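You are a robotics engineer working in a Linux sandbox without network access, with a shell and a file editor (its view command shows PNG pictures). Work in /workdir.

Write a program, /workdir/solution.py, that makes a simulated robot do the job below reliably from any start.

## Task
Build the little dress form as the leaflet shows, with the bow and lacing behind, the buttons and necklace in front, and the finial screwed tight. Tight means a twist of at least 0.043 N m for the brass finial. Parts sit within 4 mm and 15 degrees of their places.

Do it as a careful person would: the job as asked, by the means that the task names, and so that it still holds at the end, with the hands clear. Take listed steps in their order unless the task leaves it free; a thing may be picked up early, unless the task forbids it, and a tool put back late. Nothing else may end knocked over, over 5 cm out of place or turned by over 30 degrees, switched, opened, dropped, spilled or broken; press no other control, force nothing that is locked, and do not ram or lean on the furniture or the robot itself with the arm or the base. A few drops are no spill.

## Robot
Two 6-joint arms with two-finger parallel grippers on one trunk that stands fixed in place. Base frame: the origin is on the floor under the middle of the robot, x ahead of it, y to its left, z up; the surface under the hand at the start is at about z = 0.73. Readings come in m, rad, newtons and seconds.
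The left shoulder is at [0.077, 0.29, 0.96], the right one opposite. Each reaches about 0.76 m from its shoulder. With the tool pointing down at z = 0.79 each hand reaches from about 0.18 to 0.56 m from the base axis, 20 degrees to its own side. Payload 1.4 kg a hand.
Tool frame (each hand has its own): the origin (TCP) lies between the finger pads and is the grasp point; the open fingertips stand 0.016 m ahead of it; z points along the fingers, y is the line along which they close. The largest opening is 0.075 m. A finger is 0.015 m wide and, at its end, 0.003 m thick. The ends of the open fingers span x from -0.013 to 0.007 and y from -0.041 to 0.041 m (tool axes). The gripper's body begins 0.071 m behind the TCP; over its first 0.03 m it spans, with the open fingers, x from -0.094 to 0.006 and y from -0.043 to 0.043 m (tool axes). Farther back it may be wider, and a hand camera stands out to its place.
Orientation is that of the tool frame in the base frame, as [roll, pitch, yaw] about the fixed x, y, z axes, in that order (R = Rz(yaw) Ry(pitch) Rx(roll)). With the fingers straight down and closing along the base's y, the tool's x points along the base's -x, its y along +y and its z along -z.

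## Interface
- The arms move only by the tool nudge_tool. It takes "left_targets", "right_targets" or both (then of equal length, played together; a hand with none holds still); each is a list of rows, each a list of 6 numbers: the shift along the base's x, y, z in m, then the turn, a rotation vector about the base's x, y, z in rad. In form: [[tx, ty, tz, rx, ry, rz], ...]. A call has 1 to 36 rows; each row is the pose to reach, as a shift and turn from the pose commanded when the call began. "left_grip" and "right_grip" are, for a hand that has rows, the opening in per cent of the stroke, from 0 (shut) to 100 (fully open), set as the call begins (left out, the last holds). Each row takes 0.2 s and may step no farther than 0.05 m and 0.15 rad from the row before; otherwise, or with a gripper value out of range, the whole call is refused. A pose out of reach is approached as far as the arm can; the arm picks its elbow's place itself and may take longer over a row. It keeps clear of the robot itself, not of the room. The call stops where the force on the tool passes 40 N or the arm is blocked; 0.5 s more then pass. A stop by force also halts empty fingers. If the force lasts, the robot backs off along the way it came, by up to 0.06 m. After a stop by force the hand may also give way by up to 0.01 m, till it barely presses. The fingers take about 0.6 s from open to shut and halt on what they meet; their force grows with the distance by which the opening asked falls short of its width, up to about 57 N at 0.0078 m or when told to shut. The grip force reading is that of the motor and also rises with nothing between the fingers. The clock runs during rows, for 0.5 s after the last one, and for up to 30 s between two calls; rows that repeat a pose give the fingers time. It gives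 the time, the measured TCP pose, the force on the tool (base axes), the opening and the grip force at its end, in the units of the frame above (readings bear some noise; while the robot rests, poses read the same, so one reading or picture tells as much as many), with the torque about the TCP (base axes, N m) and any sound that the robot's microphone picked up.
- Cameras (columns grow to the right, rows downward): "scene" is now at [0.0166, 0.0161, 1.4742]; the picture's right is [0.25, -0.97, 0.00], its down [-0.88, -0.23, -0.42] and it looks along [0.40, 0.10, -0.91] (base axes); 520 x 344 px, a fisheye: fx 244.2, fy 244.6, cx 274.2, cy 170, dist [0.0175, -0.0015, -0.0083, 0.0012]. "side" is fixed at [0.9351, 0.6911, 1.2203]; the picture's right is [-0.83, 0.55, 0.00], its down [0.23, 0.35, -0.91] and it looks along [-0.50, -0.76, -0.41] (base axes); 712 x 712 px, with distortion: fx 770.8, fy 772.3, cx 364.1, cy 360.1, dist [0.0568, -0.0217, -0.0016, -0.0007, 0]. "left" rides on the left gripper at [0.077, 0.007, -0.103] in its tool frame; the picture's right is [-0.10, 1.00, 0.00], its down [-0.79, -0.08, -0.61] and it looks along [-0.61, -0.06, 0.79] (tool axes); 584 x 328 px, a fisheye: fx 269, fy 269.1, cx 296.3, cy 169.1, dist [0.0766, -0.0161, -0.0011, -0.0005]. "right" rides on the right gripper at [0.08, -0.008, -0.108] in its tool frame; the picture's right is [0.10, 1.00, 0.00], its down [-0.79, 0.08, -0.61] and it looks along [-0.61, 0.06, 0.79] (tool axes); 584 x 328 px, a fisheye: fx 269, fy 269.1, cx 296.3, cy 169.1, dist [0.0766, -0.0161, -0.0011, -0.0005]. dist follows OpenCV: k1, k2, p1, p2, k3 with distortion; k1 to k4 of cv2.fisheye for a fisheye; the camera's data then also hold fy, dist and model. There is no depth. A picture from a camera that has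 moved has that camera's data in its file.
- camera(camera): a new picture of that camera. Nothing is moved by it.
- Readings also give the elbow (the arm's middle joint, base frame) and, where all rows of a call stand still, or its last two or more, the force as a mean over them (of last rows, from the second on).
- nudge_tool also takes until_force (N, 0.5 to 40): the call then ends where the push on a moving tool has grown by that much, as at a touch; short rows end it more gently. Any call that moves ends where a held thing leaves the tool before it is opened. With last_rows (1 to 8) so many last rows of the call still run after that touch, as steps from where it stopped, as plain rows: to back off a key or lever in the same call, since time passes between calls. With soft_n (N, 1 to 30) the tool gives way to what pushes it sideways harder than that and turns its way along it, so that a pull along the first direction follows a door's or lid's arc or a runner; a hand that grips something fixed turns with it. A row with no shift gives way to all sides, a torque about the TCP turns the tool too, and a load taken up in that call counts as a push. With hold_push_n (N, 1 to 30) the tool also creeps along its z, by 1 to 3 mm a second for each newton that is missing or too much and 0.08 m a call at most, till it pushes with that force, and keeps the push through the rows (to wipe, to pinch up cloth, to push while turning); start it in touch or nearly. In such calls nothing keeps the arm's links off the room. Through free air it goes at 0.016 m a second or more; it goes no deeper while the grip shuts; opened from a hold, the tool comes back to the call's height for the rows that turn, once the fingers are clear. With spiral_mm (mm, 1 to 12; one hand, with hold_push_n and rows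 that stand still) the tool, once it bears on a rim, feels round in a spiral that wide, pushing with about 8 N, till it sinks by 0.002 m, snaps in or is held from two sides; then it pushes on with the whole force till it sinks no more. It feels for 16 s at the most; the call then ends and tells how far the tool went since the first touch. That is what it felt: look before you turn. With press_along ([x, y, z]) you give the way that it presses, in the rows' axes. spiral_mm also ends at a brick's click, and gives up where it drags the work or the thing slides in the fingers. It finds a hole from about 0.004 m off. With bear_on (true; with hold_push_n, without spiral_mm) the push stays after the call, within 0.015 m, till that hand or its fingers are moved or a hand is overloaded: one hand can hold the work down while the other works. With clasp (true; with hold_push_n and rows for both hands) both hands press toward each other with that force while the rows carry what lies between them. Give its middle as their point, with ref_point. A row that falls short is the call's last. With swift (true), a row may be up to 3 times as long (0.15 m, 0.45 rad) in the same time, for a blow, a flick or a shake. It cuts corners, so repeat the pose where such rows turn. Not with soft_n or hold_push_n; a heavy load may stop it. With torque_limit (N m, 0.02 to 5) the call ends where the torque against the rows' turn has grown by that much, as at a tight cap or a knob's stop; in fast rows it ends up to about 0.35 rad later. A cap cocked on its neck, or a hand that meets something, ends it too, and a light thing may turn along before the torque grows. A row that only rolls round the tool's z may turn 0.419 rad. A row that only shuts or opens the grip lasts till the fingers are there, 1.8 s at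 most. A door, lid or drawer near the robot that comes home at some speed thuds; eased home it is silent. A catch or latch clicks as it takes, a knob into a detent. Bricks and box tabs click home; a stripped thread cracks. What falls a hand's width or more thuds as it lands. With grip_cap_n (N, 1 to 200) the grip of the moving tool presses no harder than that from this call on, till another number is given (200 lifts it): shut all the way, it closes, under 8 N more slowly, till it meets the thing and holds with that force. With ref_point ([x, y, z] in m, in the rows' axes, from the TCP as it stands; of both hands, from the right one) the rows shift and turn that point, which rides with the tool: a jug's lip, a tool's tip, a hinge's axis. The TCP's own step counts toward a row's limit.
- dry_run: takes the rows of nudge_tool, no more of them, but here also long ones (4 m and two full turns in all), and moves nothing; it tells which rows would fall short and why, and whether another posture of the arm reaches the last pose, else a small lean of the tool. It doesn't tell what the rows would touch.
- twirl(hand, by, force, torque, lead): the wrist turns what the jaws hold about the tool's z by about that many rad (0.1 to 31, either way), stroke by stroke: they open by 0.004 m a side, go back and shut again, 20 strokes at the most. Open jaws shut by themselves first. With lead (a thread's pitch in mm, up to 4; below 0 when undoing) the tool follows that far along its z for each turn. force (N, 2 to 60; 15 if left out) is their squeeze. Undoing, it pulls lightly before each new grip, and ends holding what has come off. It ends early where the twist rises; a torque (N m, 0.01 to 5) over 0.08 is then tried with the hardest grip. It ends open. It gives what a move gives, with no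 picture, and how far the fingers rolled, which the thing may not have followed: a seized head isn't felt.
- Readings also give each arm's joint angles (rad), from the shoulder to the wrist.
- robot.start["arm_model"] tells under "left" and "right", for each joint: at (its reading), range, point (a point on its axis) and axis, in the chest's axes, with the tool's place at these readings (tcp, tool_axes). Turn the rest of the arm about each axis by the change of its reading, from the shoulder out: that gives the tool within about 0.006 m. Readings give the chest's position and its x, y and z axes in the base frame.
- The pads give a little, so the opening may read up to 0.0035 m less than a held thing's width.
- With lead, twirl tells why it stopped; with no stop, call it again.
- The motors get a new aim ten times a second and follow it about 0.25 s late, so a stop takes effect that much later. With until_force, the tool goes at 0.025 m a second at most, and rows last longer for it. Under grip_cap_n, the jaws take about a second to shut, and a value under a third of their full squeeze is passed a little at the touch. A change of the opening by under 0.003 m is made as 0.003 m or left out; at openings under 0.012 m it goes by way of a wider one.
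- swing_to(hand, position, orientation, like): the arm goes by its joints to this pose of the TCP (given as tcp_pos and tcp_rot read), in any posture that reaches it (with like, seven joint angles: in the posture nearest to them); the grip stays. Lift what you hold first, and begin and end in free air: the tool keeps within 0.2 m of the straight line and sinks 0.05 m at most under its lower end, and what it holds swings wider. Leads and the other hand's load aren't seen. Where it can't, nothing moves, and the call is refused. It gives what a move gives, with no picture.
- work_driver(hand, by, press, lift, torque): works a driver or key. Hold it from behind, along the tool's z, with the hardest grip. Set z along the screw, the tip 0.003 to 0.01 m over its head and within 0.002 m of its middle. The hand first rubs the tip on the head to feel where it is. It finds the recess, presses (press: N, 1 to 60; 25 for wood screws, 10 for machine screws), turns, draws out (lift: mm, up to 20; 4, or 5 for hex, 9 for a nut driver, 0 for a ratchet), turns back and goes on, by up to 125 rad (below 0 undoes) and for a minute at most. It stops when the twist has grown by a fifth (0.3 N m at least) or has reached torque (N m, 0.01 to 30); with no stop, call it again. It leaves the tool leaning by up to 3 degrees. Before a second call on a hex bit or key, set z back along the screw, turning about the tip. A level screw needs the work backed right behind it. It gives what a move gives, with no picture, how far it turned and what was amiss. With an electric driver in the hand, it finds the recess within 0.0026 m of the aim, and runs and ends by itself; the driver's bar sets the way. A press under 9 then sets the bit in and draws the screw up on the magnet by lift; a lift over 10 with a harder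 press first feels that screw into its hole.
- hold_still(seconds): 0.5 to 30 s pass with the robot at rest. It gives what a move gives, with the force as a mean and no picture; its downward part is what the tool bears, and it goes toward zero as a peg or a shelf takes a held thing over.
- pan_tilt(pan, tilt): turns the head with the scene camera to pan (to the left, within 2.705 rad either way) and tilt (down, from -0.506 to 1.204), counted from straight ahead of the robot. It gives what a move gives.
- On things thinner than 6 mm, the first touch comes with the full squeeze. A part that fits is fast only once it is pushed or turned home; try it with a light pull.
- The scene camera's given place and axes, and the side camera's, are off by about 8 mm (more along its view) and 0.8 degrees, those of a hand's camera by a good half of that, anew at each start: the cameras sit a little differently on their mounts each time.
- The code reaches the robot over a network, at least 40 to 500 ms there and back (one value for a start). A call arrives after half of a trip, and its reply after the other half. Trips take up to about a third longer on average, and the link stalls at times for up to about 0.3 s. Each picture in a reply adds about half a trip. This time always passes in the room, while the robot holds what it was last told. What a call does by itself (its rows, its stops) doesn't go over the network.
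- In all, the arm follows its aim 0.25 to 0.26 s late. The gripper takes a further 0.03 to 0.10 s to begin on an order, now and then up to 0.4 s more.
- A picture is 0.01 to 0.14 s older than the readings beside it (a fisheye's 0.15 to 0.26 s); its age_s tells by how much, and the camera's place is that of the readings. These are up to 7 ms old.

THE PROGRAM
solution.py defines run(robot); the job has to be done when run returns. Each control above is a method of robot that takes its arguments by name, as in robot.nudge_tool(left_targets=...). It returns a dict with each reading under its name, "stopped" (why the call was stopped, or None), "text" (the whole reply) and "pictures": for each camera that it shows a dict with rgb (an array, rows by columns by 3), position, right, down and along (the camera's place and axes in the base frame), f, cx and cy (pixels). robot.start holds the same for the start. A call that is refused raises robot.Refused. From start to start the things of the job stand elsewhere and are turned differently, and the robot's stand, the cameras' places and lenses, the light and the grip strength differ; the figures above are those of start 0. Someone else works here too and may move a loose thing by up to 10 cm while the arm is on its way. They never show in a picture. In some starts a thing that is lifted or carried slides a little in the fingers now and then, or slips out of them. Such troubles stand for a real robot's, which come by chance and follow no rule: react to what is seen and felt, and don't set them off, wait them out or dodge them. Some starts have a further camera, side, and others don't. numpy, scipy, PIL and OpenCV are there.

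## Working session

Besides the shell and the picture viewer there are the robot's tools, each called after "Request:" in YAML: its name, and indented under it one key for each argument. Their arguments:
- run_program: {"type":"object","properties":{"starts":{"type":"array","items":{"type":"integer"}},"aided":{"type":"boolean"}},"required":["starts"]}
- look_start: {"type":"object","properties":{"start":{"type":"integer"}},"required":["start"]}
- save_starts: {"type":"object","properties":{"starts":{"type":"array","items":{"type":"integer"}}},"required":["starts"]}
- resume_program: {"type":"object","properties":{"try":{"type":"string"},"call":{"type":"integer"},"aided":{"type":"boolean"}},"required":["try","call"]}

Start 0 reads:
t: 0.0
left_tcp_pos: [0.3124, 0.1184, 0.9594]
left_tcp_rot: [-3.138, 0.0, 3.138]
left_ft_force: [-1.1, -0.4, 0.5]
left_wrist_torque: [-0.01, 0.01, 0.02]
left_width: 0.0749
left_finger_force: 0.1
left_joint angles: [0.548, 0.29, 0.0, 1.574, 1.276, 1.569, 0.546]
left_elbow: [0.141, 0.2502, 1.213]
right_tcp_pos: [0.3058, -0.1329, 0.9595]
right_tcp_rot: [-3.138, -0.003, -3.138]
right_ft_force: [0.9, -0.2, 0.3]
right_wrist_torque: [0.01, 0.0, 0.01]
right_width: 0.0749
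right_finger_force: 0.0
right_joint angles: [0.524, 0.244, 0.0, 1.632, 1.269, 1.573, 0.52]
right_elbow: [0.133, -0.2578, 1.216]
chest position: [0.0002, -0.0002, 0.96]
chest axes: [[1.0, -0.0002, 0.0], [0.0002, 1.0, 0.0], [0.0, 0.0, 1.0]]
head pan, tilt: [0.251, 1.14]
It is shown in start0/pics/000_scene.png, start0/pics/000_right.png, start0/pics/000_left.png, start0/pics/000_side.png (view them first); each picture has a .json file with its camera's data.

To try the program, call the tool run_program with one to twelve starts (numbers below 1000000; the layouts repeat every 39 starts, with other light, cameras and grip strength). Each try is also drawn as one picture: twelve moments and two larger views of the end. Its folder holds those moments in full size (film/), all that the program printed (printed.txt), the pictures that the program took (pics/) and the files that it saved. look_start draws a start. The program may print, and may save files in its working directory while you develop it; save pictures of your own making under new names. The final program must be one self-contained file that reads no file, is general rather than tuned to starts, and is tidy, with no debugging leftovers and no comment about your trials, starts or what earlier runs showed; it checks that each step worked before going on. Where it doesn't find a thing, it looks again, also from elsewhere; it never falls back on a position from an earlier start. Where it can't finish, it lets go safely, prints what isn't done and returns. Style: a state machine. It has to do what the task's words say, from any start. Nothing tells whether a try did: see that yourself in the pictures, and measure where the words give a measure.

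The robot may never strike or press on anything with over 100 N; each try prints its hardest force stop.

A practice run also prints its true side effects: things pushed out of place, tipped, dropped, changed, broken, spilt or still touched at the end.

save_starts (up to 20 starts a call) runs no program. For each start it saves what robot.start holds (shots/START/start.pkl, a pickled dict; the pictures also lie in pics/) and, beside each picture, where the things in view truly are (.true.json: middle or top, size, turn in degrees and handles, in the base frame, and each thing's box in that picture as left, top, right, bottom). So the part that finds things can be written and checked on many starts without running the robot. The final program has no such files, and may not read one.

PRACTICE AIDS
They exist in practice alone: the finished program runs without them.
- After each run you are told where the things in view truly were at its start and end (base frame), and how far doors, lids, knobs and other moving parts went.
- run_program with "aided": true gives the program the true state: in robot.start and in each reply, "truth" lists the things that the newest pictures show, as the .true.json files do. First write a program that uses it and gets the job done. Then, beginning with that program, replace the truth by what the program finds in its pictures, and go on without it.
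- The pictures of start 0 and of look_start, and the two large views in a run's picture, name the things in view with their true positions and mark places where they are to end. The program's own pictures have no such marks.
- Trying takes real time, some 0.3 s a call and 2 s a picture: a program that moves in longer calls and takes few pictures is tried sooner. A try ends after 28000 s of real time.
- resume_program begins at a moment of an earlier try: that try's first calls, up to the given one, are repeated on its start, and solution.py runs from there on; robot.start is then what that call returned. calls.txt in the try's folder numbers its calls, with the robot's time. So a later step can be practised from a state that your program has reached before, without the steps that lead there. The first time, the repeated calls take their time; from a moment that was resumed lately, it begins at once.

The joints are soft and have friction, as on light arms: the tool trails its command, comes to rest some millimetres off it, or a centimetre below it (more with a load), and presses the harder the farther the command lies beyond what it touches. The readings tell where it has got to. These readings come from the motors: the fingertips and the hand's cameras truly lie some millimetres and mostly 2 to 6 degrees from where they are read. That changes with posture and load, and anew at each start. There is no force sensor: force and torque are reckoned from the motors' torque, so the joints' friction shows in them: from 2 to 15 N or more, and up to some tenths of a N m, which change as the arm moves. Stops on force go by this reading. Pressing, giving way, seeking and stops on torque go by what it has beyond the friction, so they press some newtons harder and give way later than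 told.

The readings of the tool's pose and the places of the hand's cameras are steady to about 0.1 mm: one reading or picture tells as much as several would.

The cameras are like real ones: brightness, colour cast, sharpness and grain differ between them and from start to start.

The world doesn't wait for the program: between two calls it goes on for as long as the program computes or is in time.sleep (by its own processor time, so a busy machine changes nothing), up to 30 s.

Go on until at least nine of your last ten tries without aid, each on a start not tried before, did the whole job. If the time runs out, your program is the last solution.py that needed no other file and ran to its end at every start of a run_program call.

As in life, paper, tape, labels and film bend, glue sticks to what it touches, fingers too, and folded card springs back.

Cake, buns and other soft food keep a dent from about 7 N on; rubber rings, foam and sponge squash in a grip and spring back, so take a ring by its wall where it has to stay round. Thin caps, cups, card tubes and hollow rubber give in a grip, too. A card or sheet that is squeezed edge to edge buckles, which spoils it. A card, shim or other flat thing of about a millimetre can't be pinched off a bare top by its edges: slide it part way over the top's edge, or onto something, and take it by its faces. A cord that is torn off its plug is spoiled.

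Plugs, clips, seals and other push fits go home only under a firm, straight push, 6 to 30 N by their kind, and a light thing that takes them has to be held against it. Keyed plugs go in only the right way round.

```bash
cd /workdir; ls -laR . | head -50; for f in start0/pics/*.json; do echo $f; cat $f; echo; done; nproc; free -g; python3 --version
```

```text
.:
total 16
drwxr-xr-x  4 agent agent 4096 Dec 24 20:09 .
drwxr-xr-x 22 root  root  4096 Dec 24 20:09 ..
drwxr-xr-x  2 agent agent 4096 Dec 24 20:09 pics
drwxr-xr-x  3 agent agent 4096 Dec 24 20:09 start0

./pics:
total 8
drwxr-xr-x 2 agent agent 4096 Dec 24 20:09 .
drwxr-xr-x 4 agent agent 4096 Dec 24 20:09 ..

./start0:
total 12
drwxr-xr-x 3 agent agent 4096 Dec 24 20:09 .
drwxr-xr-x 4 agent agent 4096 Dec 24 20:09 ..
drwxr-xr-x 2 agent agent 4096 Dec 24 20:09 pics

./start0/pics:
total 1520
drwxr-xr-x 2 agent agent   4096 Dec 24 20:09 .
drwxr-xr-x 3 agent agent   4096 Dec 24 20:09 ..
-rw-r--r-- 1 agent agent    278 Jan  1  1970 000_left.json
-rw-r--r-- 1 agent agent 309208 Jan  1  1970 000_left.png
-rw-r--r-- 1 agent agent    277 Jan  1  1970 000_right.json
-rw-r--r-- 1 agent agent 297756 Jan  1  1970 000_right.png
-rw-r--r-- 1 agent agent    275 Jan  1  1970 000_scene.json
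-rw-r--r-- 1 agent agent 253288 Jan  1  1970 000_scene.png
-rw-r--r-- 1 agent agent    277 Jan  1  1970 000_side.json
-rw-r--r-- 1 agent agent 667061 Jan  1  1970 000_side.png
start0/pics/000_left.json
{"position": [0.2359, 0.1267, 1.0626], "right": [0.0999, 0.9949, -0.0025], "down": [0.7864, -0.0774, 0.6128], "along": [0.6094, -0.0632, -0.7903], "f": 269.0, "cx": 296.3, "cy": 169.1, "fy": 269.1, "dist": [0.0766, -0.0161, -0.0011, -0.0005], "model": "fisheye", "age_s": 0.234}
start0/pics/000_right.json
{"position": [0.2273, -0.1406, 1.0677], "right": [-0.1006, 0.9949, -0.0023], "down": [0.7884, 0.0812, 0.6099], "along": [0.607, 0.0595, -0.7924], "f": 269.0, "cx": 296.3, "cy": 169.1, "fy": 269.1, "dist": [0.0766, -0.0161, -0.0011, -0.0005], "model": "fisheye", "age_s": 0.182}
start0/pics/000_scene.json
{"position": [0.0166, 0.0161, 1.4742], "right": [0.2486, -0.9686, 0.0], "down": [-0.8801, -0.2259, -0.4177], "along": [0.4045, 0.1038, -0.9086], "f": 244.2, "cx": 274.2, "cy": 170.0, "fy": 244.6, "dist": [0.0175, -0.0015, -0.0083, 0.0012], "model": "fisheye", "age_s": 0.163}
start0/pics/000_side.json
{"position": [0.9351, 0.6911, 1.2203], "right": [-0.834, 0.5518, 0.0], "down": [0.2289, 0.3459, -0.9099], "along": [-0.5021, -0.7589, -0.4147], "f": 770.8, "cx": 364.1, "cy": 360.1, "fy": 772.3, "dist": [0.0568, -0.0217, -0.0016, -0.0007, 0], "model": "radial", "age_s": 0.109}
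2
               total        used        free      shared  buff/cache   available
Mem:               3           0           3           0           0           3
Swap:              0           0           0
Python 3.13.15
```

View /workdir/start0/pics/000_scene.png

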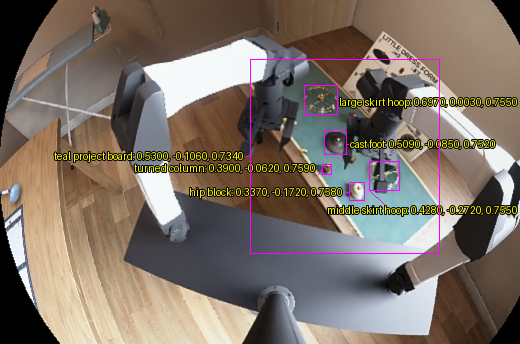

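View /workdir/start0/pics/000_side.png

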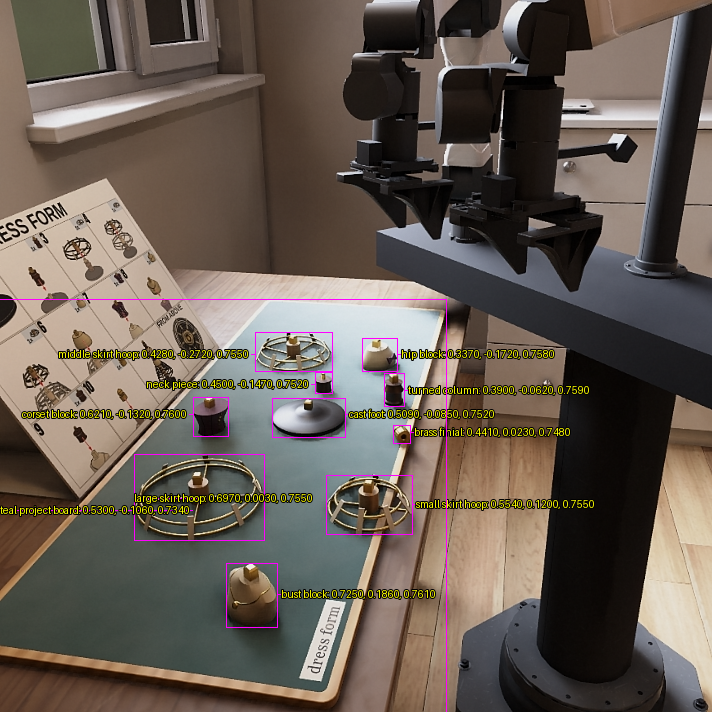

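View /workdir/start0/pics/000_left.png

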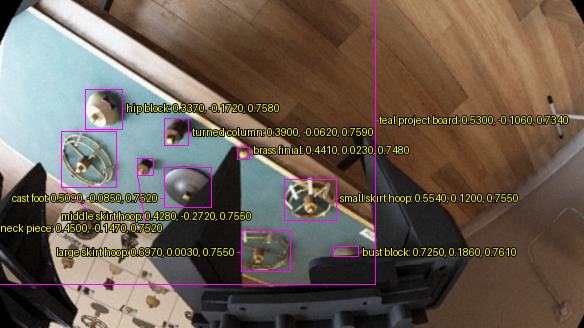

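View /workdir/start0/pics/000_right.png

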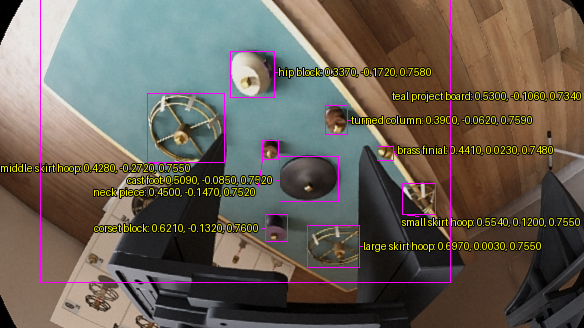

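Request:
save_starts:
  starts: [0,1,2,3,4,5,6,7,8,9,10,11,12,13,14,15,16,17,18,19]

```text
shots/0: start.pkl, pics/000_scene.true.json, pics/000_right.true.json, pics/000_left.true.json, pics/000_side.true.json
shots/1: start.pkl, pics/000_scene.true.json, pics/000_right.true.json, pics/000_left.true.json, pics/000_side.true.json
shots/2: start.pkl, pics/000_scene.true.json, pics/000_right.true.json, pics/000_left.true.json, pics/000_side.true.json
shots/3: start.pkl, pics/000_scene.true.json, pics/000_right.true.json, pics/000_left.true.json, pics/000_side.true.json
shots/4: start.pkl, pics/000_scene.true.json, pics/000_right.true.json, pics/000_left.true.json, pics/000_side.true.json
shots/5: start.pkl, pics/000_scene.true.json, pics/000_right.true.json, pics/000_left.true.json, pics/000_side.true.json
shots/6: start.pkl, pics/000_scene.true.json, pics/000_right.true.json, pics/000_left.true.json, pics/000_side.true.json
shots/7: start.pkl, pics/000_scene.true.json, pics/000_right.true.json, pics/000_left.true.json, pics/000_side.true.json
shots/8: start.pkl, pics/000_scene.true.json, pics/000_right.true.json, pics/000_left.true.json, pics/000_side.true.json
shots/9: start.pkl, pics/000_scene.true.json, pics/000_right.true.json, pics/000_left.true.json, pics/000_side.true.json
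shots/10: start.pkl, pics/000_scene.true.json, pics/000_right.true.json, pics/000_left.true.json, pics/000_side.true.json
shots/11: start.pkl, pics/000_scene.true.json, pics/000_right.true.json, pics/000_left.true.json, pics/000_side.true.json
shots/12: start.pkl, pics/000_scene.true.json, pics/000_right.true.json, pics/000_left.true.json, pics/000_side.true.json
shots/13: start.pkl, pics/000_scene.true.json, pics/000_right.true.json, pics/000_left.true.json, pics/000_side.true.json
shots/14: start.pkl, pics/000_scene.true.json, pics/000_right.true.json, pics/000_left.true.json, pics/000_side.true.json
shots/15: start.pkl, pics/000_scene.true.json, pics/000_right.true.json, pics/000_left.true.json, pics/000_side.true.json
shots/16: start.pkl, pics/000_scene.true.json, pics/000_right.true.json, pics/000_left.true.json, pics/000_side.true.json
shots/17: start.pkl, pics/000_scene.true.json, pics/000_right.true.json, pics/000_left.true.json, pics/000_side.true.json
shots/18: start.pkl, pics/000_scene.true.json, pics/000_right.true.json, pics/000_left.true.json, pics/000_side.true.json
shots/19: start.pkl, pics/000_scene.true.json, pics/000_right.true.json, pics/000_left.true.json, pics/000_side.true.json
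```

```bash
cd /workdir; ls -R shots | head -40; pip list 2>/dev/null; which gcc g++ cc clang
```

```text
shots:
0
1
10
11
12
13
14
15
16
17
18
19
2
3
4
5
6
7
8
9

shots/0:
pics
start.pkl

shots/0/pics:
000_left.json
000_left.png
000_left.true.json
000_right.json
000_right.png
000_right.true.json
000_scene.json
000_scene.png
000_scene.true.json
000_side.json
000_side.png
000_side.true.json
which: no gcc in (/usr/local/sbin:/usr/local/bin:/usr/sbin:/usr/bin:/sbin:/bin)
which: no g++ in (/usr/local/sbin:/usr/local/bin:/usr/sbin:/usr/bin:/sbin:/bin)
which: no cc in (/usr/local/sbin:/usr/local/bin:/usr/sbin:/usr/bin:/sbin:/bin)
which: no clang in (/usr/local/sbin:/usr/local/bin:/usr/sbin:/usr/bin:/sbin:/bin)
```

```bash
cd /workdir; python3 -c "
import importlib.metadata as m
for d in m.distributions(): print(d.metadata['Name'], d.version)
"; cat shots/0/pics/000_side.true.json; python3 -c "
import pickle
d=pickle.load(open('shots/0/start.pkl','rb'))
for k,v in d.items():
    if k=='pictures':
        for c,p in v.items(): print(c,{a:(b if a!='rgb' else b.shape) for a,b in p.items()})
    else: print(k,':',v)
"
```

```text
opencv-python-headless 4.12.0.88
PyOpenGL 3.1.10
scipy 1.16.1
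pillow 12.3.0
fsspec 2024.12.0
numpy 2.3.5
absl-py 2.2.2
glfw 2.10.0
mujoco 3.10.0
etils 1.12.0
typing_extensions 4.15.0
importlib_resources 6.4.4
zipp 3.21.0
{"time_s": 0.0, "things": [{"name": "cast foot", "centre": [0.509, -0.085, 0.752], "size": [0.094, 0.094, 0.027], "yaw": -135.0, "tilt": 0, "foot_top_z": [0.739, 0.766], "box": [272, 398, 345, 437]}, {"name": "turned column", "centre": [0.39, -0.062, 0.759], "size": [0.027, 0.027, 0.041], "yaw": -11.0, "tilt": 0, "foot_top_z": [0.739, 0.78], "box": [384, 373, 404, 406]}, {"name": "large skirt hoop", "centre": [0.697, 0.003, 0.755], "size": [0.138, 0.138, 0.033], "yaw": -120.0, "tilt": 0, "foot_top_z": [0.739, 0.772], "box": [134, 454, 264, 540]}, {"name": "middle skirt hoop", "centre": [0.428, -0.272, 0.755], "size": [0.116, 0.116, 0.033], "yaw": -155.0, "tilt": 0, "foot_top_z": [0.739, 0.772], "box": [255, 332, 332, 371]}, {"name": "small skirt hoop", "centre": [0.554, 0.12, 0.755], "size": [0.092, 0.092, 0.033], "yaw": -47.0, "tilt": 0, "foot_top_z": [0.739, 0.772], "box": [326, 475, 412, 534]}, {"name": "hip block", "centre": [0.337, -0.172, 0.758], "size": [0.058, 0.05, 0.039], "yaw": 25.0, "tilt": 0, "foot_top_z": [0.739, 0.778], "box": [362, 338, 397, 371]}, {"name": "corset block", "centre": [0.621, -0.132, 0.76], "size": [0.048, 0.038, 0.043], "yaw": -160.0, "tilt": 0, "foot_top_z": [0.739, 0.782], "box": [193, 397, 228, 436]}, {"name": "bust block", "centre": [0.725, 0.186, 0.761], "size": [0.057, 0.04, 0.045], "yaw": 100.0, "tilt": 0, "foot_top_z": [0.739, 0.784], "box": [226, 563, 277, 627]}, {"name": "neck piece", "centre": [0.45, -0.147, 0.752], "size": [0.023, 0.023, 0.026], "yaw": -54.0, "tilt": 0, "foot_top_z": [0.739, 0.765], "box": [315, 372, 332, 393]}, {"name": "brass finial", "centre": [0.441,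 0.023, 0.748], "size": [0.017, 0.018, 0.022], "yaw": -105.0, "tilt": 90, "foot_top_z": [0.739, 0.756], "box": [393, 425, 410, 443]}, {"name": "teal project board", "centre": [0.53, -0.106, 0.734], "size": [0.86, 0.33, 0.009], "yaw": -135.0, "tilt": 0, "foot_top_z": [0.73, 0.739], "box": [-3, 299, 446, 713]}]}stopped : None
text : t: 0.0
left_tcp_pos: [0.3124, 0.1184, 0.9594]
left_tcp_rot: [-3.138, 0.0, 3.138]
left_ft_force: [-1.1, -0.4, 0.5]
left_wrist_torque: [-0.01, 0.01, 0.02]
left_width: 0.0749
left_finger_force: 0.1
left_joint angles: [0.548, 0.29, 0.0, 1.574, 1.276, 1.569, 0.546]
left_elbow: [0.141, 0.2502, 1.213]
right_tcp_pos: [0.3058, -0.1329, 0.9595]
right_tcp_rot: [-3.138, -0.003, -3.138]
right_ft_force: [0.9, -0.2, 0.3]
right_wrist_torque: [0.01, 0.0, 0.01]
right_width: 0.0749
right_finger_force: 0.0
right_joint angles: [0.524, 0.244, 0.0, 1.632, 1.269, 1.573, 0.52]
right_elbow: [0.133, -0.2578, 1.216]
chest position: [0.0002, -0.0002, 0.96]
chest axes: [[1.0, -0.0002, 0.0], [0.0002, 1.0, 0.0], [0.0, 0.0, 1.0]]
head pan, tilt: [0.251, 1.14]
t : 0.0
left_tcp_pos : [0.3124, 0.1184, 0.9594]
left_tcp_rot : [-3.138, 0.0, 3.138]
left_ft_force : [-1.1, -0.4, 0.5]
left_wrist_torque : [-0.01, 0.01, 0.02]
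left_width : 0.0749
left_finger_force : 0.1
left_joint angles : [0.548, 0.29, 0.0, 1.574, 1.276, 1.569, 0.546]
left_elbow : [0.141, 0.2502, 1.213]
right_tcp_pos : [0.3058, -0.1329, 0.9595]
right_tcp_rot : [-3.138, -0.003, -3.138]
right_ft_force : [0.9, -0.2, 0.3]
right_wrist_torque : [0.01, 0.0, 0.01]
right_width : 0.0749
right_finger_force : 0.0
right_joint angles : [0.524, 0.244, 0.0, 1.632, 1.269, 1.573, 0.52]
right_elbow : [0.133, -0.2578, 1.216]
chest position : [0.0002, -0.0002, 0.96]
chest axes : [[1.0, -0.0002, 0.0], [0.0002, 1.0, 0.0], [0.0, 0.0, 1.0]]
head pan, tilt : [0.251, 1.14]
scene {'position': array([0.0166, 0.0161, 1.4742]), 'right': array([ 0.2486, -0.9686,  0.    ]), 'down': array([-0.8801, -0.2259, -0.4177]), 'along': array([ 0.4045,  0.1038, -0.9086]), 'f': 244.2, 'cx': 274.2, 'cy': 170.0, 'fy': 244.6, 'dist': array([ 0.0175, -0.0015, -0.0083,  0.0012]), 'model': 'fisheye', 'age_s': 0.163, 'rgb': (344, 520, 3)}
right {'position': array([ 0.2273, -0.1406,  1.0677]), 'right': array([-0.1006,  0.9949, -0.0023]), 'down': array([0.7884, 0.0812, 0.6099]), 'along': array([ 0.607 ,  0.0595, -0.7924]), 'f': 269.0, 'cx': 296.3, 'cy': 169.1, 'fy': 269.1, 'dist': array([ 0.0766, -0.0161, -0.0011, -0.0005]), 'model': 'fisheye', 'age_s': 0.182, 'rgb': (328, 584, 3)}
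left {'position': array([0.2359, 0.1267, 1.0626]), 'right': array([ 0.0999,  0.9949, -0.0025]), 'down': array([ 0.7864, -0.0774,  0.6128]), 'along': array([ 0.6094, -0.0632, -0.7903]), 'f': 269.0, 'cx': 296.3, 'cy': 169.1, 'fy': 269.1, 'dist': array([ 0.0766, -0.0161, -0.0011, -0.0005]), 'model': 'fisheye', 'age_s': 0.234, 'rgb': (328, 584, 3)}
side {'position': array([0.9351, 0.6911, 1.2203]), 'right': array([-0.834 ,  0.5518,  0.    ]), 'down': array([ 0.2289,  0.3459, -0.9099]), 'along': array([-0.5021, -0.7589, -0.4147]), 'f': 770.8, 'cx': 364.1, 'cy': 360.1, 'fy': 772.3, 'dist': array([ 0.0568, -0.0217, -0.0016, -0.0007,  0.    ]), 'model': 'radial', 'age_s': 0.109, 'rgb': (712, 712, 3)}
arm_model : {'left': {'at': [0.54856, 0.28938, 0.0, 1.57499, 1.27531, 1.56835, 0.54594], 'range': [[-2.58309, 3.01942], [-1.53589, 2.05949], [0.0, 0.0], [0.03491, 3.05433], [-1.53589, 1.53589], [0.03491, 3.10669], [-2.05949, 2.05949]], 'point': [[0.06, 0.3, -0.0409], [0.0771, 0.2896, 0.0], [0.0771, 0.2896, 0.0], [0.1413, 0.2503, 0.253], [0.3563, 0.1189, 0.2396], [0.3901, 0.0983, 0.1656], [0.3564, 0.1188, 0.1303]], 'axis': [[0.0, 0.0, -1.0], [0.5214, 0.8533, 0.0], [0.0, 0.0, 0.0], [0.5214, 0.8533, 0.0], [0.5214, 0.8533, 0.0], [0.8533, -0.5214, 0.002], [-0.0004, 0.0031, 1.0]], 'slides': [False, False, False, False, False, False, False], 'tcp': [0.3125, 0.1185, -0.0008], 'tool_axes': [[-1.0, 0.0027, -0.0004], [0.0027, 1.0, -0.0031], [0.0004, -0.0031, -1.0]]}, 'right': {'at': [0.52377, 0.2447, 0.0, 1.63223, 1.26885, 1.57219, 0.52046], 'range': [[-2.58309, 3.01942], [-1.53589, 2.05949], [0.0, 0.0], [0.03491, 3.05433], [-1.53589, 1.53589], [0.03491, 3.10669], [-2.05949, 2.05949]], 'point': [[0.06, -0.3, -0.0409], [0.0773, -0.29, 0.0], [0.0773, -0.29, 0.0], [0.1327, -0.258, 0.2561], [0.3506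, -0.1321, 0.2395], [0.3846, -0.1126, 0.1654], [0.3503, -0.1324, 0.1302]], 'axis': [[0.0, 0.0, 1.0], [-0.5001, 0.866, 0.0], [0.0, 0.0, 0.0], [-0.5001, 0.866, 0.0], [-0.5001, 0.866, 0.0], [-0.866, -0.5001, 0.0042], [-0.0029, -0.0032, -1.0]], 'slides': [False, False, False, False, False, False, False], 'tcp': [0.3059, -0.133, -0.0006], 'tool_axes': [[-1.0, -0.0032, 0.0029], [-0.0033, 1.0, -0.0032], [-0.0029, -0.0032, -1.0]]}}
```

Request:
save_starts:
  starts: [20,21,22,23,24,25,26,27,28,29,30,31,32,33,34,35,36,37,38]

```text
shots/20: start.pkl, pics/000_scene.true.json, pics/000_right.true.json, pics/000_left.true.json, pics/000_side.true.json
shots/21: start.pkl, pics/000_scene.true.json, pics/000_right.true.json, pics/000_left.true.json, pics/000_side.true.json
shots/22: start.pkl, pics/000_scene.true.json, pics/000_right.true.json, pics/000_left.true.json, pics/000_side.true.json
shots/23: start.pkl, pics/000_scene.true.json, pics/000_right.true.json, pics/000_left.true.json, pics/000_side.true.json
shots/24: start.pkl, pics/000_scene.true.json, pics/000_right.true.json, pics/000_left.true.json, pics/000_side.true.json
shots/25: start.pkl, pics/000_scene.true.json, pics/000_right.true.json, pics/000_left.true.json, pics/000_side.true.json
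shots/26: start.pkl, pics/000_scene.true.json, pics/000_right.true.json, pics/000_left.true.json, pics/000_side.true.json
shots/27: start.pkl, pics/000_scene.true.json, pics/000_right.true.json, pics/000_left.true.json, pics/000_side.true.json
shots/28: start.pkl, pics/000_scene.true.json, pics/000_right.true.json, pics/000_left.true.json, pics/000_side.true.json
shots/29: start.pkl, pics/000_scene.true.json, pics/000_right.true.json, pics/000_left.true.json, pics/000_side.true.json
shots/30: start.pkl, pics/000_scene.true.json, pics/000_right.true.json, pics/000_left.true.json, pics/000_side.true.json
shots/31: start.pkl, pics/000_scene.true.json, pics/000_right.true.json, pics/000_left.true.json, pics/000_side.true.json
shots/32: start.pkl, pics/000_scene.true.json, pics/000_right.true.json, pics/000_left.true.json, pics/000_side.true.json
shots/33: start.pkl, pics/000_scene.true.json, pics/000_right.true.json, pics/000_left.true.json, pics/000_side.true.json
shots/34: start.pkl, pics/000_scene.true.json, pics/000_right.true.json, pics/000_left.true.json, pics/000_side.true.json
shots/35: start.pkl, pics/000_scene.true.json, pics/000_right.true.json, pics/000_left.true.json, pics/000_side.true.json
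shots/36: start.pkl, pics/000_scene.true.json, pics/000_right.true.json, pics/000_left.true.json, pics/000_side.true.json
shots/37: start.pkl, pics/000_scene.true.json, pics/000_right.true.json, pics/000_left.true.json, pics/000_side.true.json
shots/38: start.pkl, pics/000_scene.true.json, pics/000_right.true.json, pics/000_left.true.json, pics/000_side.true.json
```

```bash
cd /workdir; cat > tools_truth.py <<'EOF'
import json,glob,pickle,numpy as np
def truth(s):
    out={}
    for f in glob.glob(f'/workdir/shots/{s}/pics/*.true.json'):
        for t in json.load(open(f))['things']:
            out[t['name']]=t
    return out
def start(s):
    return pickle.load(open(f'/workdir/shots/{s}/start.pkl','rb'))
EOF
python3 -c "
from tools_truth import *
for s in range(39):
    T=truth(s); d=start(s)
    print(s, list(d['pictures'].keys()), d['head pan, tilt'], d['left_tcp_pos'], d['right_tcp_pos'], d['chest position'])
    for n,t in T.items(): print('    ',n,t['centre'],t['size'],t['yaw'],t['tilt'],t['foot_top_z'])
" | head -150
```

```text
0 ['scene', 'right', 'left', 'side'] [0.251, 1.14] [0.3124, 0.1184, 0.9594] [0.3058, -0.1329, 0.9595] [0.0002, -0.0002, 0.96]
     cast foot [0.509, -0.085, 0.752] [0.094, 0.094, 0.027] -135.0 0 [0.739, 0.766]
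     turned column [0.39, -0.062, 0.759] [0.027, 0.027, 0.041] -11.0 0 [0.739, 0.78]
     large skirt hoop [0.697, 0.003, 0.755] [0.138, 0.138, 0.033] -120.0 0 [0.739, 0.772]
     middle skirt hoop [0.428, -0.272, 0.755] [0.116, 0.116, 0.033] -155.0 0 [0.739, 0.772]
     small skirt hoop [0.554, 0.12, 0.755] [0.092, 0.092, 0.033] -47.0 0 [0.739, 0.772]
     hip block [0.337, -0.172, 0.758] [0.058, 0.05, 0.039] 25.0 0 [0.739, 0.778]
     corset block [0.621, -0.132, 0.76] [0.048, 0.038, 0.043] -160.0 0 [0.739, 0.782]
     bust block [0.725, 0.186, 0.761] [0.057, 0.04, 0.045] 100.0 0 [0.739, 0.784]
     neck piece [0.45, -0.147, 0.752] [0.023, 0.023, 0.026] -54.0 0 [0.739, 0.765]
     brass finial [0.441, 0.023, 0.748] [0.017, 0.018, 0.022] -105.0 90 [0.739, 0.756]
     teal project board [0.53, -0.106, 0.734] [0.86, 0.33, 0.009] -135.0 0 [0.73, 0.739]
1 ['scene', 'right', 'left', 'side'] [-0.503, 1.201] [0.3068, 0.1323, 0.9595] [0.3509, -0.178, 0.9595] [0.0001, -0.0, 0.9599]
     cast foot [0.42, -0.05, 0.752] [0.094, 0.094, 0.027] -90.0 0 [0.739, 0.766]
     turned column [0.337, -0.096, 0.759] [0.027, 0.027, 0.041] -5.0 0 [0.739, 0.78]
     large skirt hoop [0.49, 0.145, 0.755] [0.138, 0.138, 0.033] -75.0 0 [0.739, 0.772]
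     middle skirt hoop [0.54, -0.28, 0.755] [0.116, 0.116, 0.033] 168.0 0 [0.739, 0.772]
     small skirt hoop [0.355, 0.1, 0.755] [0.092, 0.092, 0.033] -60.0 0 [0.739, 0.772]
     hip block [0.347, -0.161, 0.758] [0.058, 0.05, 0.039] 135.0 0 [0.739, 0.778]
     corset block [0.532, -0.004, 0.76] [0.048, 0.038, 0.043] -115.0 0 [0.739, 0.782]
     bust block [0.36, 0.275, 0.761] [0.057, 0.04, 0.045] 175.0 0 [0.739, 0.784]
     neck piece [0.538, -0.153, 0.752] [0.023, 0.023, 0.026] 31.0 0 [0.739, 0.765]
     brass finial [0.265, 0.0, 0.739] [0.017, 0.018, 0.022] -34.0 90 [0.73, 0.747]
     teal project board [0.45, -0.05, 0.734] [0.86, 0.33, 0.009] -90.0 0 [0.73, 0.739]
     dress form leaflet [0.72, -0.05, 0.863] [0.42, 0.193, 0.265] -90.0 0 [0.73, 0.995]
2 ['scene', 'right', 'left', 'side'] [-0.326, 0.78] [0.2667, 0.4512, 1.0114] [0.3043, -0.1378, 0.959] [0.0001, -0.0001, 0.9599]
     cast foot [0.473, -0.045, 0.752] [0.094, 0.094, 0.027] -135.0 0 [0.739, 0.766]
     turned column [0.463, 0.066, 0.759] [0.027, 0.027, 0.041] -54.0 0 [0.739, 0.78]
     large skirt hoop [0.661, 0.041, 0.755] [0.138, 0.138, 0.033] -120.0 0 [0.739, 0.772]
     middle skirt hoop [0.419, -0.235, 0.755] [0.116, 0.116, 0.033] 97.0 0 [0.739, 0.772]
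     small skirt hoop [0.541, 0.153, 0.755] [0.092, 0.092, 0.033] -99.0 0 [0.739, 0.772]
     hip block [0.301, -0.132, 0.758] [0.058, 0.05, 0.039] 25.0 0 [0.739, 0.778]
     corset block [0.585, -0.093, 0.76] [0.048, 0.038, 0.043] -160.0 0 [0.739, 0.782]
     bust block [0.681, 0.248, 0.761] [0.057, 0.04, 0.045] 167.0 0 [0.739, 0.784]
     neck piece [0.511, -0.162, 0.752] [0.023, 0.023, 0.026] -125.0 0 [0.739, 0.765]
     brass finial [0.433, 0.02, 0.748] [0.017, 0.018, 0.022] 156.0 90 [0.739, 0.756]
     teal project board [0.494, -0.067, 0.734] [0.86, 0.33, 0.009] -135.0 0 [0.73, 0.739]
     dress form leaflet [0.686, -0.262, 0.863] [0.42, 0.193, 0.265] -135.0 0 [0.73, 0.995]
3 ['scene', 'right', 'left', 'side'] [0.281, 0.991] [0.3179, 0.104, 0.9593] [0.3059, -0.1339, 0.9591] [-0.0002, 0.0001, 0.9601]
     cast foot [0.438, -0.085, 0.752] [0.094, 0.094, 0.027] -135.0 0 [0.739, 0.766]
     turned column [0.305, -0.05, 0.759] [0.027, 0.027, 0.041] 65.0 0 [0.739, 0.78]
     large skirt hoop [0.626, 0.003, 0.755] [0.138, 0.138, 0.033] -120.0 0 [0.739, 0.772]
     middle skirt hoop [0.384, -0.271, 0.755] [0.116, 0.116, 0.033] -164.0 0 [0.739, 0.772]
     small skirt hoop [0.485, 0.14, 0.755] [0.092, 0.092, 0.033] -83.0 0 [0.739, 0.772]
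     hip block [0.341, 0.009, 0.758] [0.058, 0.05, 0.039] -23.0 0 [0.739, 0.778]
     corset block [0.55, -0.132, 0.76] [0.048, 0.038, 0.043] -160.0 0 [0.739, 0.782]
     bust block [0.643, 0.205, 0.761] [0.057, 0.04, 0.045] -107.0 0 [0.739, 0.784]
     neck piece [0.361, -0.122, 0.752] [0.023, 0.023, 0.026] 23.0 0 [0.739, 0.765]
     brass finial [0.4, 0.037, 0.748] [0.017, 0.018, 0.022] -168.0 90 [0.739, 0.756]
     teal project board [0.46, -0.106, 0.734] [0.86, 0.33, 0.009] -135.0 0 [0.73, 0.739]
     dress form leaflet [0.681, -0.277, 0.863] [0.42, 0.193, 0.265] -136.0 0 [0.73, 0.995]
4 ['scene', 'right', 'left', 'side'] [-0.054, 0.96] [0.2765, 0.4375, 0.9568] [0.2928, -0.1601, 0.9893] [0.0001, -0.0002, 0.9599]
     cast foot [0.376, -0.06, 0.752] [0.094, 0.094, 0.027] -135.0 0 [0.739, 0.766]
     turned column [0.27, -0.069, 0.759] [0.027, 0.027, 0.041] -142.0 0 [0.739, 0.78]
     large skirt hoop [0.564, 0.028, 0.755] [0.138, 0.138, 0.033] -120.0 0 [0.739, 0.772]
     middle skirt hoop [0.31, -0.234, 0.755] [0.116, 0.116, 0.033] -43.0 0 [0.739, 0.772]
     small skirt hoop [0.406, 0.121, 0.755] [0.092, 0.092, 0.033] -124.0 0 [0.739, 0.772]
     hip block [0.205, -0.148, 0.758] [0.058, 0.05, 0.039] 25.0 0 [0.739, 0.778]
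     corset block [0.489, -0.107, 0.76] [0.048, 0.038, 0.043] -160.0 0 [0.739, 0.782]
     bust block [0.535, 0.21, 0.761] [0.057, 0.04, 0.045] 113.0 0 [0.739, 0.784]
     neck piece [0.414, -0.216, 0.752] [0.023, 0.023, 0.026] 136.0 0 [0.739, 0.765]
     brass finial [0.321, 0.11, 0.739] [0.017, 0.018, 0.022] 42.0 90 [0.73, 0.747]
     teal project board [0.398, -0.081, 0.734] [0.86, 0.33, 0.009] -135.0 0 [0.73, 0.739]
     dress form leaflet [0.641, -0.242, 0.863] [0.42, 0.193, 0.265] -135.0 0 [0.73, 0.995]
5 ['scene', 'right', 'left', 'side'] [-0.386, 0.984] [0.2888, 0.4197, 0.9582] [0.3208, -0.2298, 1.007] [0.0001, 0.0001, 0.9601]
     cast foot [0.474, -0.12, 0.752] [0.094, 0.094, 0.027] -135.0 0 [0.739, 0.766]
     turned column [0.379, 0.007, 0.751] [0.027, 0.027, 0.041] -127.0 0 [0.73, 0.771]
     large skirt hoop [0.661, -0.032, 0.755] [0.138, 0.138, 0.033] -120.0 0 [0.739, 0.772]
     middle skirt hoop [0.407, -0.333, 0.755] [0.116, 0.116, 0.033] 172.0 0 [0.739, 0.772]
     small skirt hoop [0.534, 0.032, 0.755] [0.092, 0.092, 0.033] -105.0 0 [0.739, 0.772]
     hip block [0.302, -0.208, 0.758] [0.058, 0.05, 0.039] 25.0 0 [0.739, 0.778]
     corset block [0.586, -0.167, 0.76] [0.048, 0.038, 0.043] -160.0 0 [0.739, 0.782]
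     bust block [0.58, 0.159, 0.761] [0.057, 0.04, 0.045] -43.0 0 [0.739, 0.784]
     neck piece [0.513, -0.237, 0.752] [0.023, 0.023, 0.026] -125.0 0 [0.739, 0.765]
     brass finial [0.46, -0.014, 0.75] [0.017, 0.018, 0.022] -135.0 0 [0.739, 0.761]
     teal project board [0.495, -0.142, 0.734] [0.86, 0.33, 0.009] -135.0 0 [0.73, 0.739]
     dress form leaflet [0.676, -0.352, 0.863] [0.42, 0.193, 0.265] -135.0 0 [0.73, 0.995]
6 ['scene', 'right', 'left', 'side'] [-0.473, 1.201] [0.2785, 0.4352, 0.9898] [0.2399, -0.4849, 0.989] [0.0, 0.0, 0.9602]
     cast foot [0.509, -0.085, 0.752] [0.094, 0.094, 0.027] -135.0 0 [0.739, 0.766]
     turned column [0.36, -0.071, 0.759] [0.027, 0.027, 0.041] 1.0 0 [0.739, 0.78]
     large skirt hoop [0.697, 0.003, 0.755] [0.138, 0.138, 0.033] -120.0 0 [0.739, 0.772]
     middle skirt hoop [0.459, -0.286, 0.755] [0.116, 0.116, 0.033] -35.0 0 [0.739, 0.772]
     small skirt hoop [0.602, 0.14, 0.755] [0.092, 0.092, 0.033] 101.0 0 [0.739, 0.772]
     hip block [0.337, -0.172, 0.758] [0.058, 0.05, 0.039] 25.0 0 [0.739, 0.778]
     corset block [0.423, -0.144, 0.76] [0.048, 0.038, 0.043] 70.0 0 [0.739, 0.782]
     bust block [0.44, -0.016, 0.761] [0.057, 0.04, 0.045] 73.0 0 [0.739, 0.784]
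     neck piece [0.536, -0.232, 0.752] [0.023, 0.023, 0.026] 40.0 0 [0.739, 0.765]
     brass finial [0.452, 0.075, 0.739] [0.017, 0.018, 0.022] 35.0 90 [0.73, 0.747]
7 ['scene', 'right', 'left', 'side'] [-0.768, 1.164] [0.2956, 0.4023, 0.9576] [0.3314, -0.2142, 0.9593] [-0.0001, -0.0, 0.9598]
     cast foot [0.438, -0.156, 0.752] [0.094, 0.094, 0.027] -135.0 0 [0.739, 0.766]
     turned column [0.351, -0.026, 0.751] [0.027, 0.027, 0.041] 27.0 0 [0.73, 0.771]
     large skirt hoop [0.626, -0.067, 0.755] [0.138, 0.138, 0.033] -120.0 0 [0.739, 0.772]
     middle skirt hoop [0.351, -0.282, 0.755] [0.116, 0.116, 0.033] 130.0 0 [0.739, 0.772]
     small skirt hoop [0.45, 0.03, 0.755] [0.092, 0.092, 0.033] -153.0 0 [0.739, 0.772]
     hip block [0.287, -0.091, 0.754] [0.058, 0.05, 0.039] 56.0 16 [0.728, 0.781]
     corset block [0.55, -0.202, 0.76] [0.048, 0.038, 0.043] -160.0 0 [0.739, 0.782]
     bust block [0.544, 0.106, 0.761] [0.057, 0.04, 0.045] 86.0 0 [0.739, 0.784]
     neck piece [0.477, -0.272, 0.752] [0.023, 0.023, 0.026] -125.0 0 [0.739, 0.765]
     brass finial [0.387, -0.055, 0.748] [0.017, 0.018, 0.022] -138.0 90 [0.739, 0.756]
     teal project board [0.46, -0.177, 0.734] [0.86, 0.33, 0.009] -135.0 0 [0.73, 0.739]
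     dress form leaflet [0.65, -0.368, 0.863] [0.42, 0.193, 0.265] -135.0 0 [0.73, 0.995]
8 ['scene', 'right', 'left', 'side'] [0.122, 1.096] [0.2683, 0.4492, 1.0056] [0.3035, -0.1383, 0.9595] [0.0001, -0.0, 0.9599]
     cast foot [0.412, -0.036, 0.752] [0.094, 0.094, 0.027] -135.0 0 [0.739, 0.766]
     turned column [0.33, 0.068, 0.759] [0.027, 0.027, 0.041] 148.0 0 [0.739, 0.78]
     large skirt hoop [0.599, 0.053, 0.755] [0.138, 0.138, 0.033] -120.0 0 [0.739, 0.772]
     middle skirt hoop [0.352, -0.257, 0.755] [0.116, 0.116, 0.033] 19.0 0 [0.739, 0.772]
     small skirt hoop [0.471, 0.116, 0.755] [0.092, 0.092, 0.033] -105.0 0 [0.739, 0.772]
     hip block [0.294, 0.012, 0.758] [0.058, 0.05, 0.039] 164.0 0 [0.739, 0.778]
     corset block [0.323, -0.069, 0.76] [0.048, 0.038, 0.043] -128.0 0 [0.739, 0.782]
     bust block [0.559, 0.237, 0.761] [0.057, 0.04, 0.045] 20.0 0 [0.739, 0.784]
     neck piece [0.412, -0.165, 0.752] [0.023, 0.023, 0.026] -115.0 0 [0.739, 0.765]
     brass finial [0.376, 0.083, 0.748] [0.017, 0.018, 0.022] 69.0 90 [0.739, 0.756]
     teal project board [0.433, -0.057, 0.734] [0.86, 0.33, 0.009] -135.0 0 [0.73, 0.739]
     dress form leaflet [0.63, -0.258, 0.863] [0.42, 0.193, 0.265] -133.0 0 [0.73, 0.995]
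9 ['scene', 'right', 'left', 'side'] [-0.333, 1.028] [0.315, 0.111, 0.9808] [0.3111, -0.1186, 0.9596] [-0.0, 0.0002, 0.96]
     cast foot [0.467, -0.031, 0.752] [0.094, 0.094, 0.027] -135.0 0 [0.739, 0.766]
     turned column [0.313, -0.004, 0.759] [0.027, 0.027, 0.041] 132.0 0 [0.739, 0.78]
     large skirt hoop [0.654, 0.059, 0.755] [0.138, 0.138, 0.033] -120.0 0 [0.739, 0.772]
     middle skirt hoop [0.401, -0.239, 0.755] [0.116, 0.116, 0.033] -151.0 0 [0.739, 0.772]
     small skirt hoop [0.526, 0.121, 0.755] [0.092, 0.092, 0.033] -105.0 0 [0.739, 0.772]
     hip block [0.296, -0.12, 0.758] [0.058, 0.05, 0.039] 25.0 0 [0.739, 0.778]
     corset block [0.579, -0.077, 0.76] [0.048, 0.038, 0.043] -160.0 0 [0.739, 0.782]
     bust block [0.677, 0.238, 0.761] [0.057, 0.04, 0.045] -20.0 0 [0.739, 0.784]
     neck piece [0.387, -0.073, 0.752] [0.023, 0.023, 0.026] 19.0 0 [0.739, 0.765]
     brass finial [0.433, 0.038, 0.748] [0.017, 0.018, 0.022] 117.0 90 [0.739, 0.756]
     teal project board [0.488, -0.052, 0.734] [0.86, 0.33, 0.009] -135.0 0 [0.73, 0.739]
     dress form leaflet [0.686, -0.262, 0.863] [0.42, 0.193, 0.265] -135.0 0 [0.73, 0.995]
10 ['scene', 'right', 'left', 'side'] [-0.269, 1.201] [0.3135, 0.1173, 0.9592] [0.3528, -0.1756, 0.9593] [0.0001, -0.0002, 0.9601]
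     cast foot [0.42, -0.05, 0.752] [0.094, 0.094, 0.027] -90.0 0 [0.739, 0.766]
     turned column [0.261, -0.049, 0.751] [0.027, 0.027, 0.041] 96.0 0 [0.73, 0.771]
     large skirt hoop [0.49, 0.145, 0.755] [0.138, 0.138, 0.033] -75.0 0 [0.739, 0.772]
     middle skirt hoop [0.514, -0.248, 0.755] [0.116, 0.116, 0.033] 163.0 0 [0.739, 0.772]
     small skirt hoop [0.296, 0.074, 0.755] [0.092, 0.092, 0.033] 77.0 0 [0.739, 0.772]
     hip block [0.346, -0.151, 0.758] [0.058, 0.05, 0.039] 95.0 0 [0.739, 0.778]
     corset block [0.532, -0.004, 0.76] [0.048, 0.038, 0.043] -115.0 0 [0.739, 0.782]
     bust block [0.269, 0.178, 0.757] [0.057, 0.04, 0.045] 80.0 18 [0.728, 0.786]
     neck piece [0.57, -0.148, 0.752] [0.023, 0.023, 0.026] -169.0 0 [0.739, 0.765]
     brass finial [0.295, -0.008, 0.748] [0.017, 0.018, 0.022] 5.0 90 [0.739, 0.756]
     teal project board [0.45, -0.05, 0.734] [0.86, 0.33, 0.009] -90.0 0 [0.73, 0.739]
     dress form leaflet [0.727, -0.024, 0.863] [0.42, 0.193, 0.265] -89.0 0 [0.73, 0.995]
11 ['scene', 'right', 'left', 'side'] [0.401, 1.178] [0.312, 0.1191, 0.9984] [0.3045, -0.138, 0.9591] [-0.0001, -0.0001, 0.96]
     cast foot [0.474, 0.021, 0.752] [0.094, 0.094, 0.027] -135.0 0 [0.739, 0.766]
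     turned column [0.378, 0.069, 0.759] [0.027, 0.027, 0.041] -34.0 0 [0.739, 0.78]
     large skirt hoop [0.661, 0.109, 0.755] [0.138, 0.138, 0.033] -120.0 0 [0.739, 0.772]
     middle skirt hoop [0.385, -0.157, 0.755] [0.116, 0.116, 0.033] 123.0 0 [0.739, 0.772]
     small skirt hoop [0.542, 0.24, 0.755] [0.092, 0.092, 0.033] 16.0 0 [0.739, 0.772]
     hip block [0.302, -0.066, 0.758] [0.058, 0.05, 0.039] 25.0 0 [0.739, 0.778]
     corset block [0.586, -0.026, 0.76] [0.048, 0.038, 0.043] -160.0 0 [0.739, 0.782]
     bust block [0.63, 0.296, 0.761] [0.057, 0.04, 0.045] -29.0 0 [0.739, 0.784]
     neck piece [0.521, -0.148, 0.752] [0.023, 0.023, 0.026] -140.0 0 [0.739, 0.765]Traceback (most recent call last):
  File "<string>", line 6, in <module>
    for n,t in T.items(): print('    ',n,t['centre'],t['size'],t['yaw'],t['tilt'],t['foot_top_z'])
                          ~~~~~^^^^^^^^^^^^^^^^^^^^^^^^^^^^^^^^^^^^^^^^^^^^^^^^^^^^^^^^^^^^^^^^^^^
BrokenPipeError: [Errno 32] Broken pipe
```

```bash
cd /workdir; python3 -c "
from tools_truth import *
import cv2
ims=[]
for s in range(39):
    d=start(s)
    im=d['pictures']['scene']['rgb'][:,:,::-1].copy()
    cv2.putText(im,str(s),(10,30),0,1,(0,255,255),2)
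    ims.append(cv2.resize(im,(520,344)))
for k in range(0,39,12):
    l=ims[k:k+12]
    while len(l)<12: l.append(l[0]*0)
    cv2.imwrite(f'pics/m_scene{k}.png',np.vstack([np.hstack(l[i:i+3]) for i in range(0,12,3)]))
"
```

```text
(no output)
```

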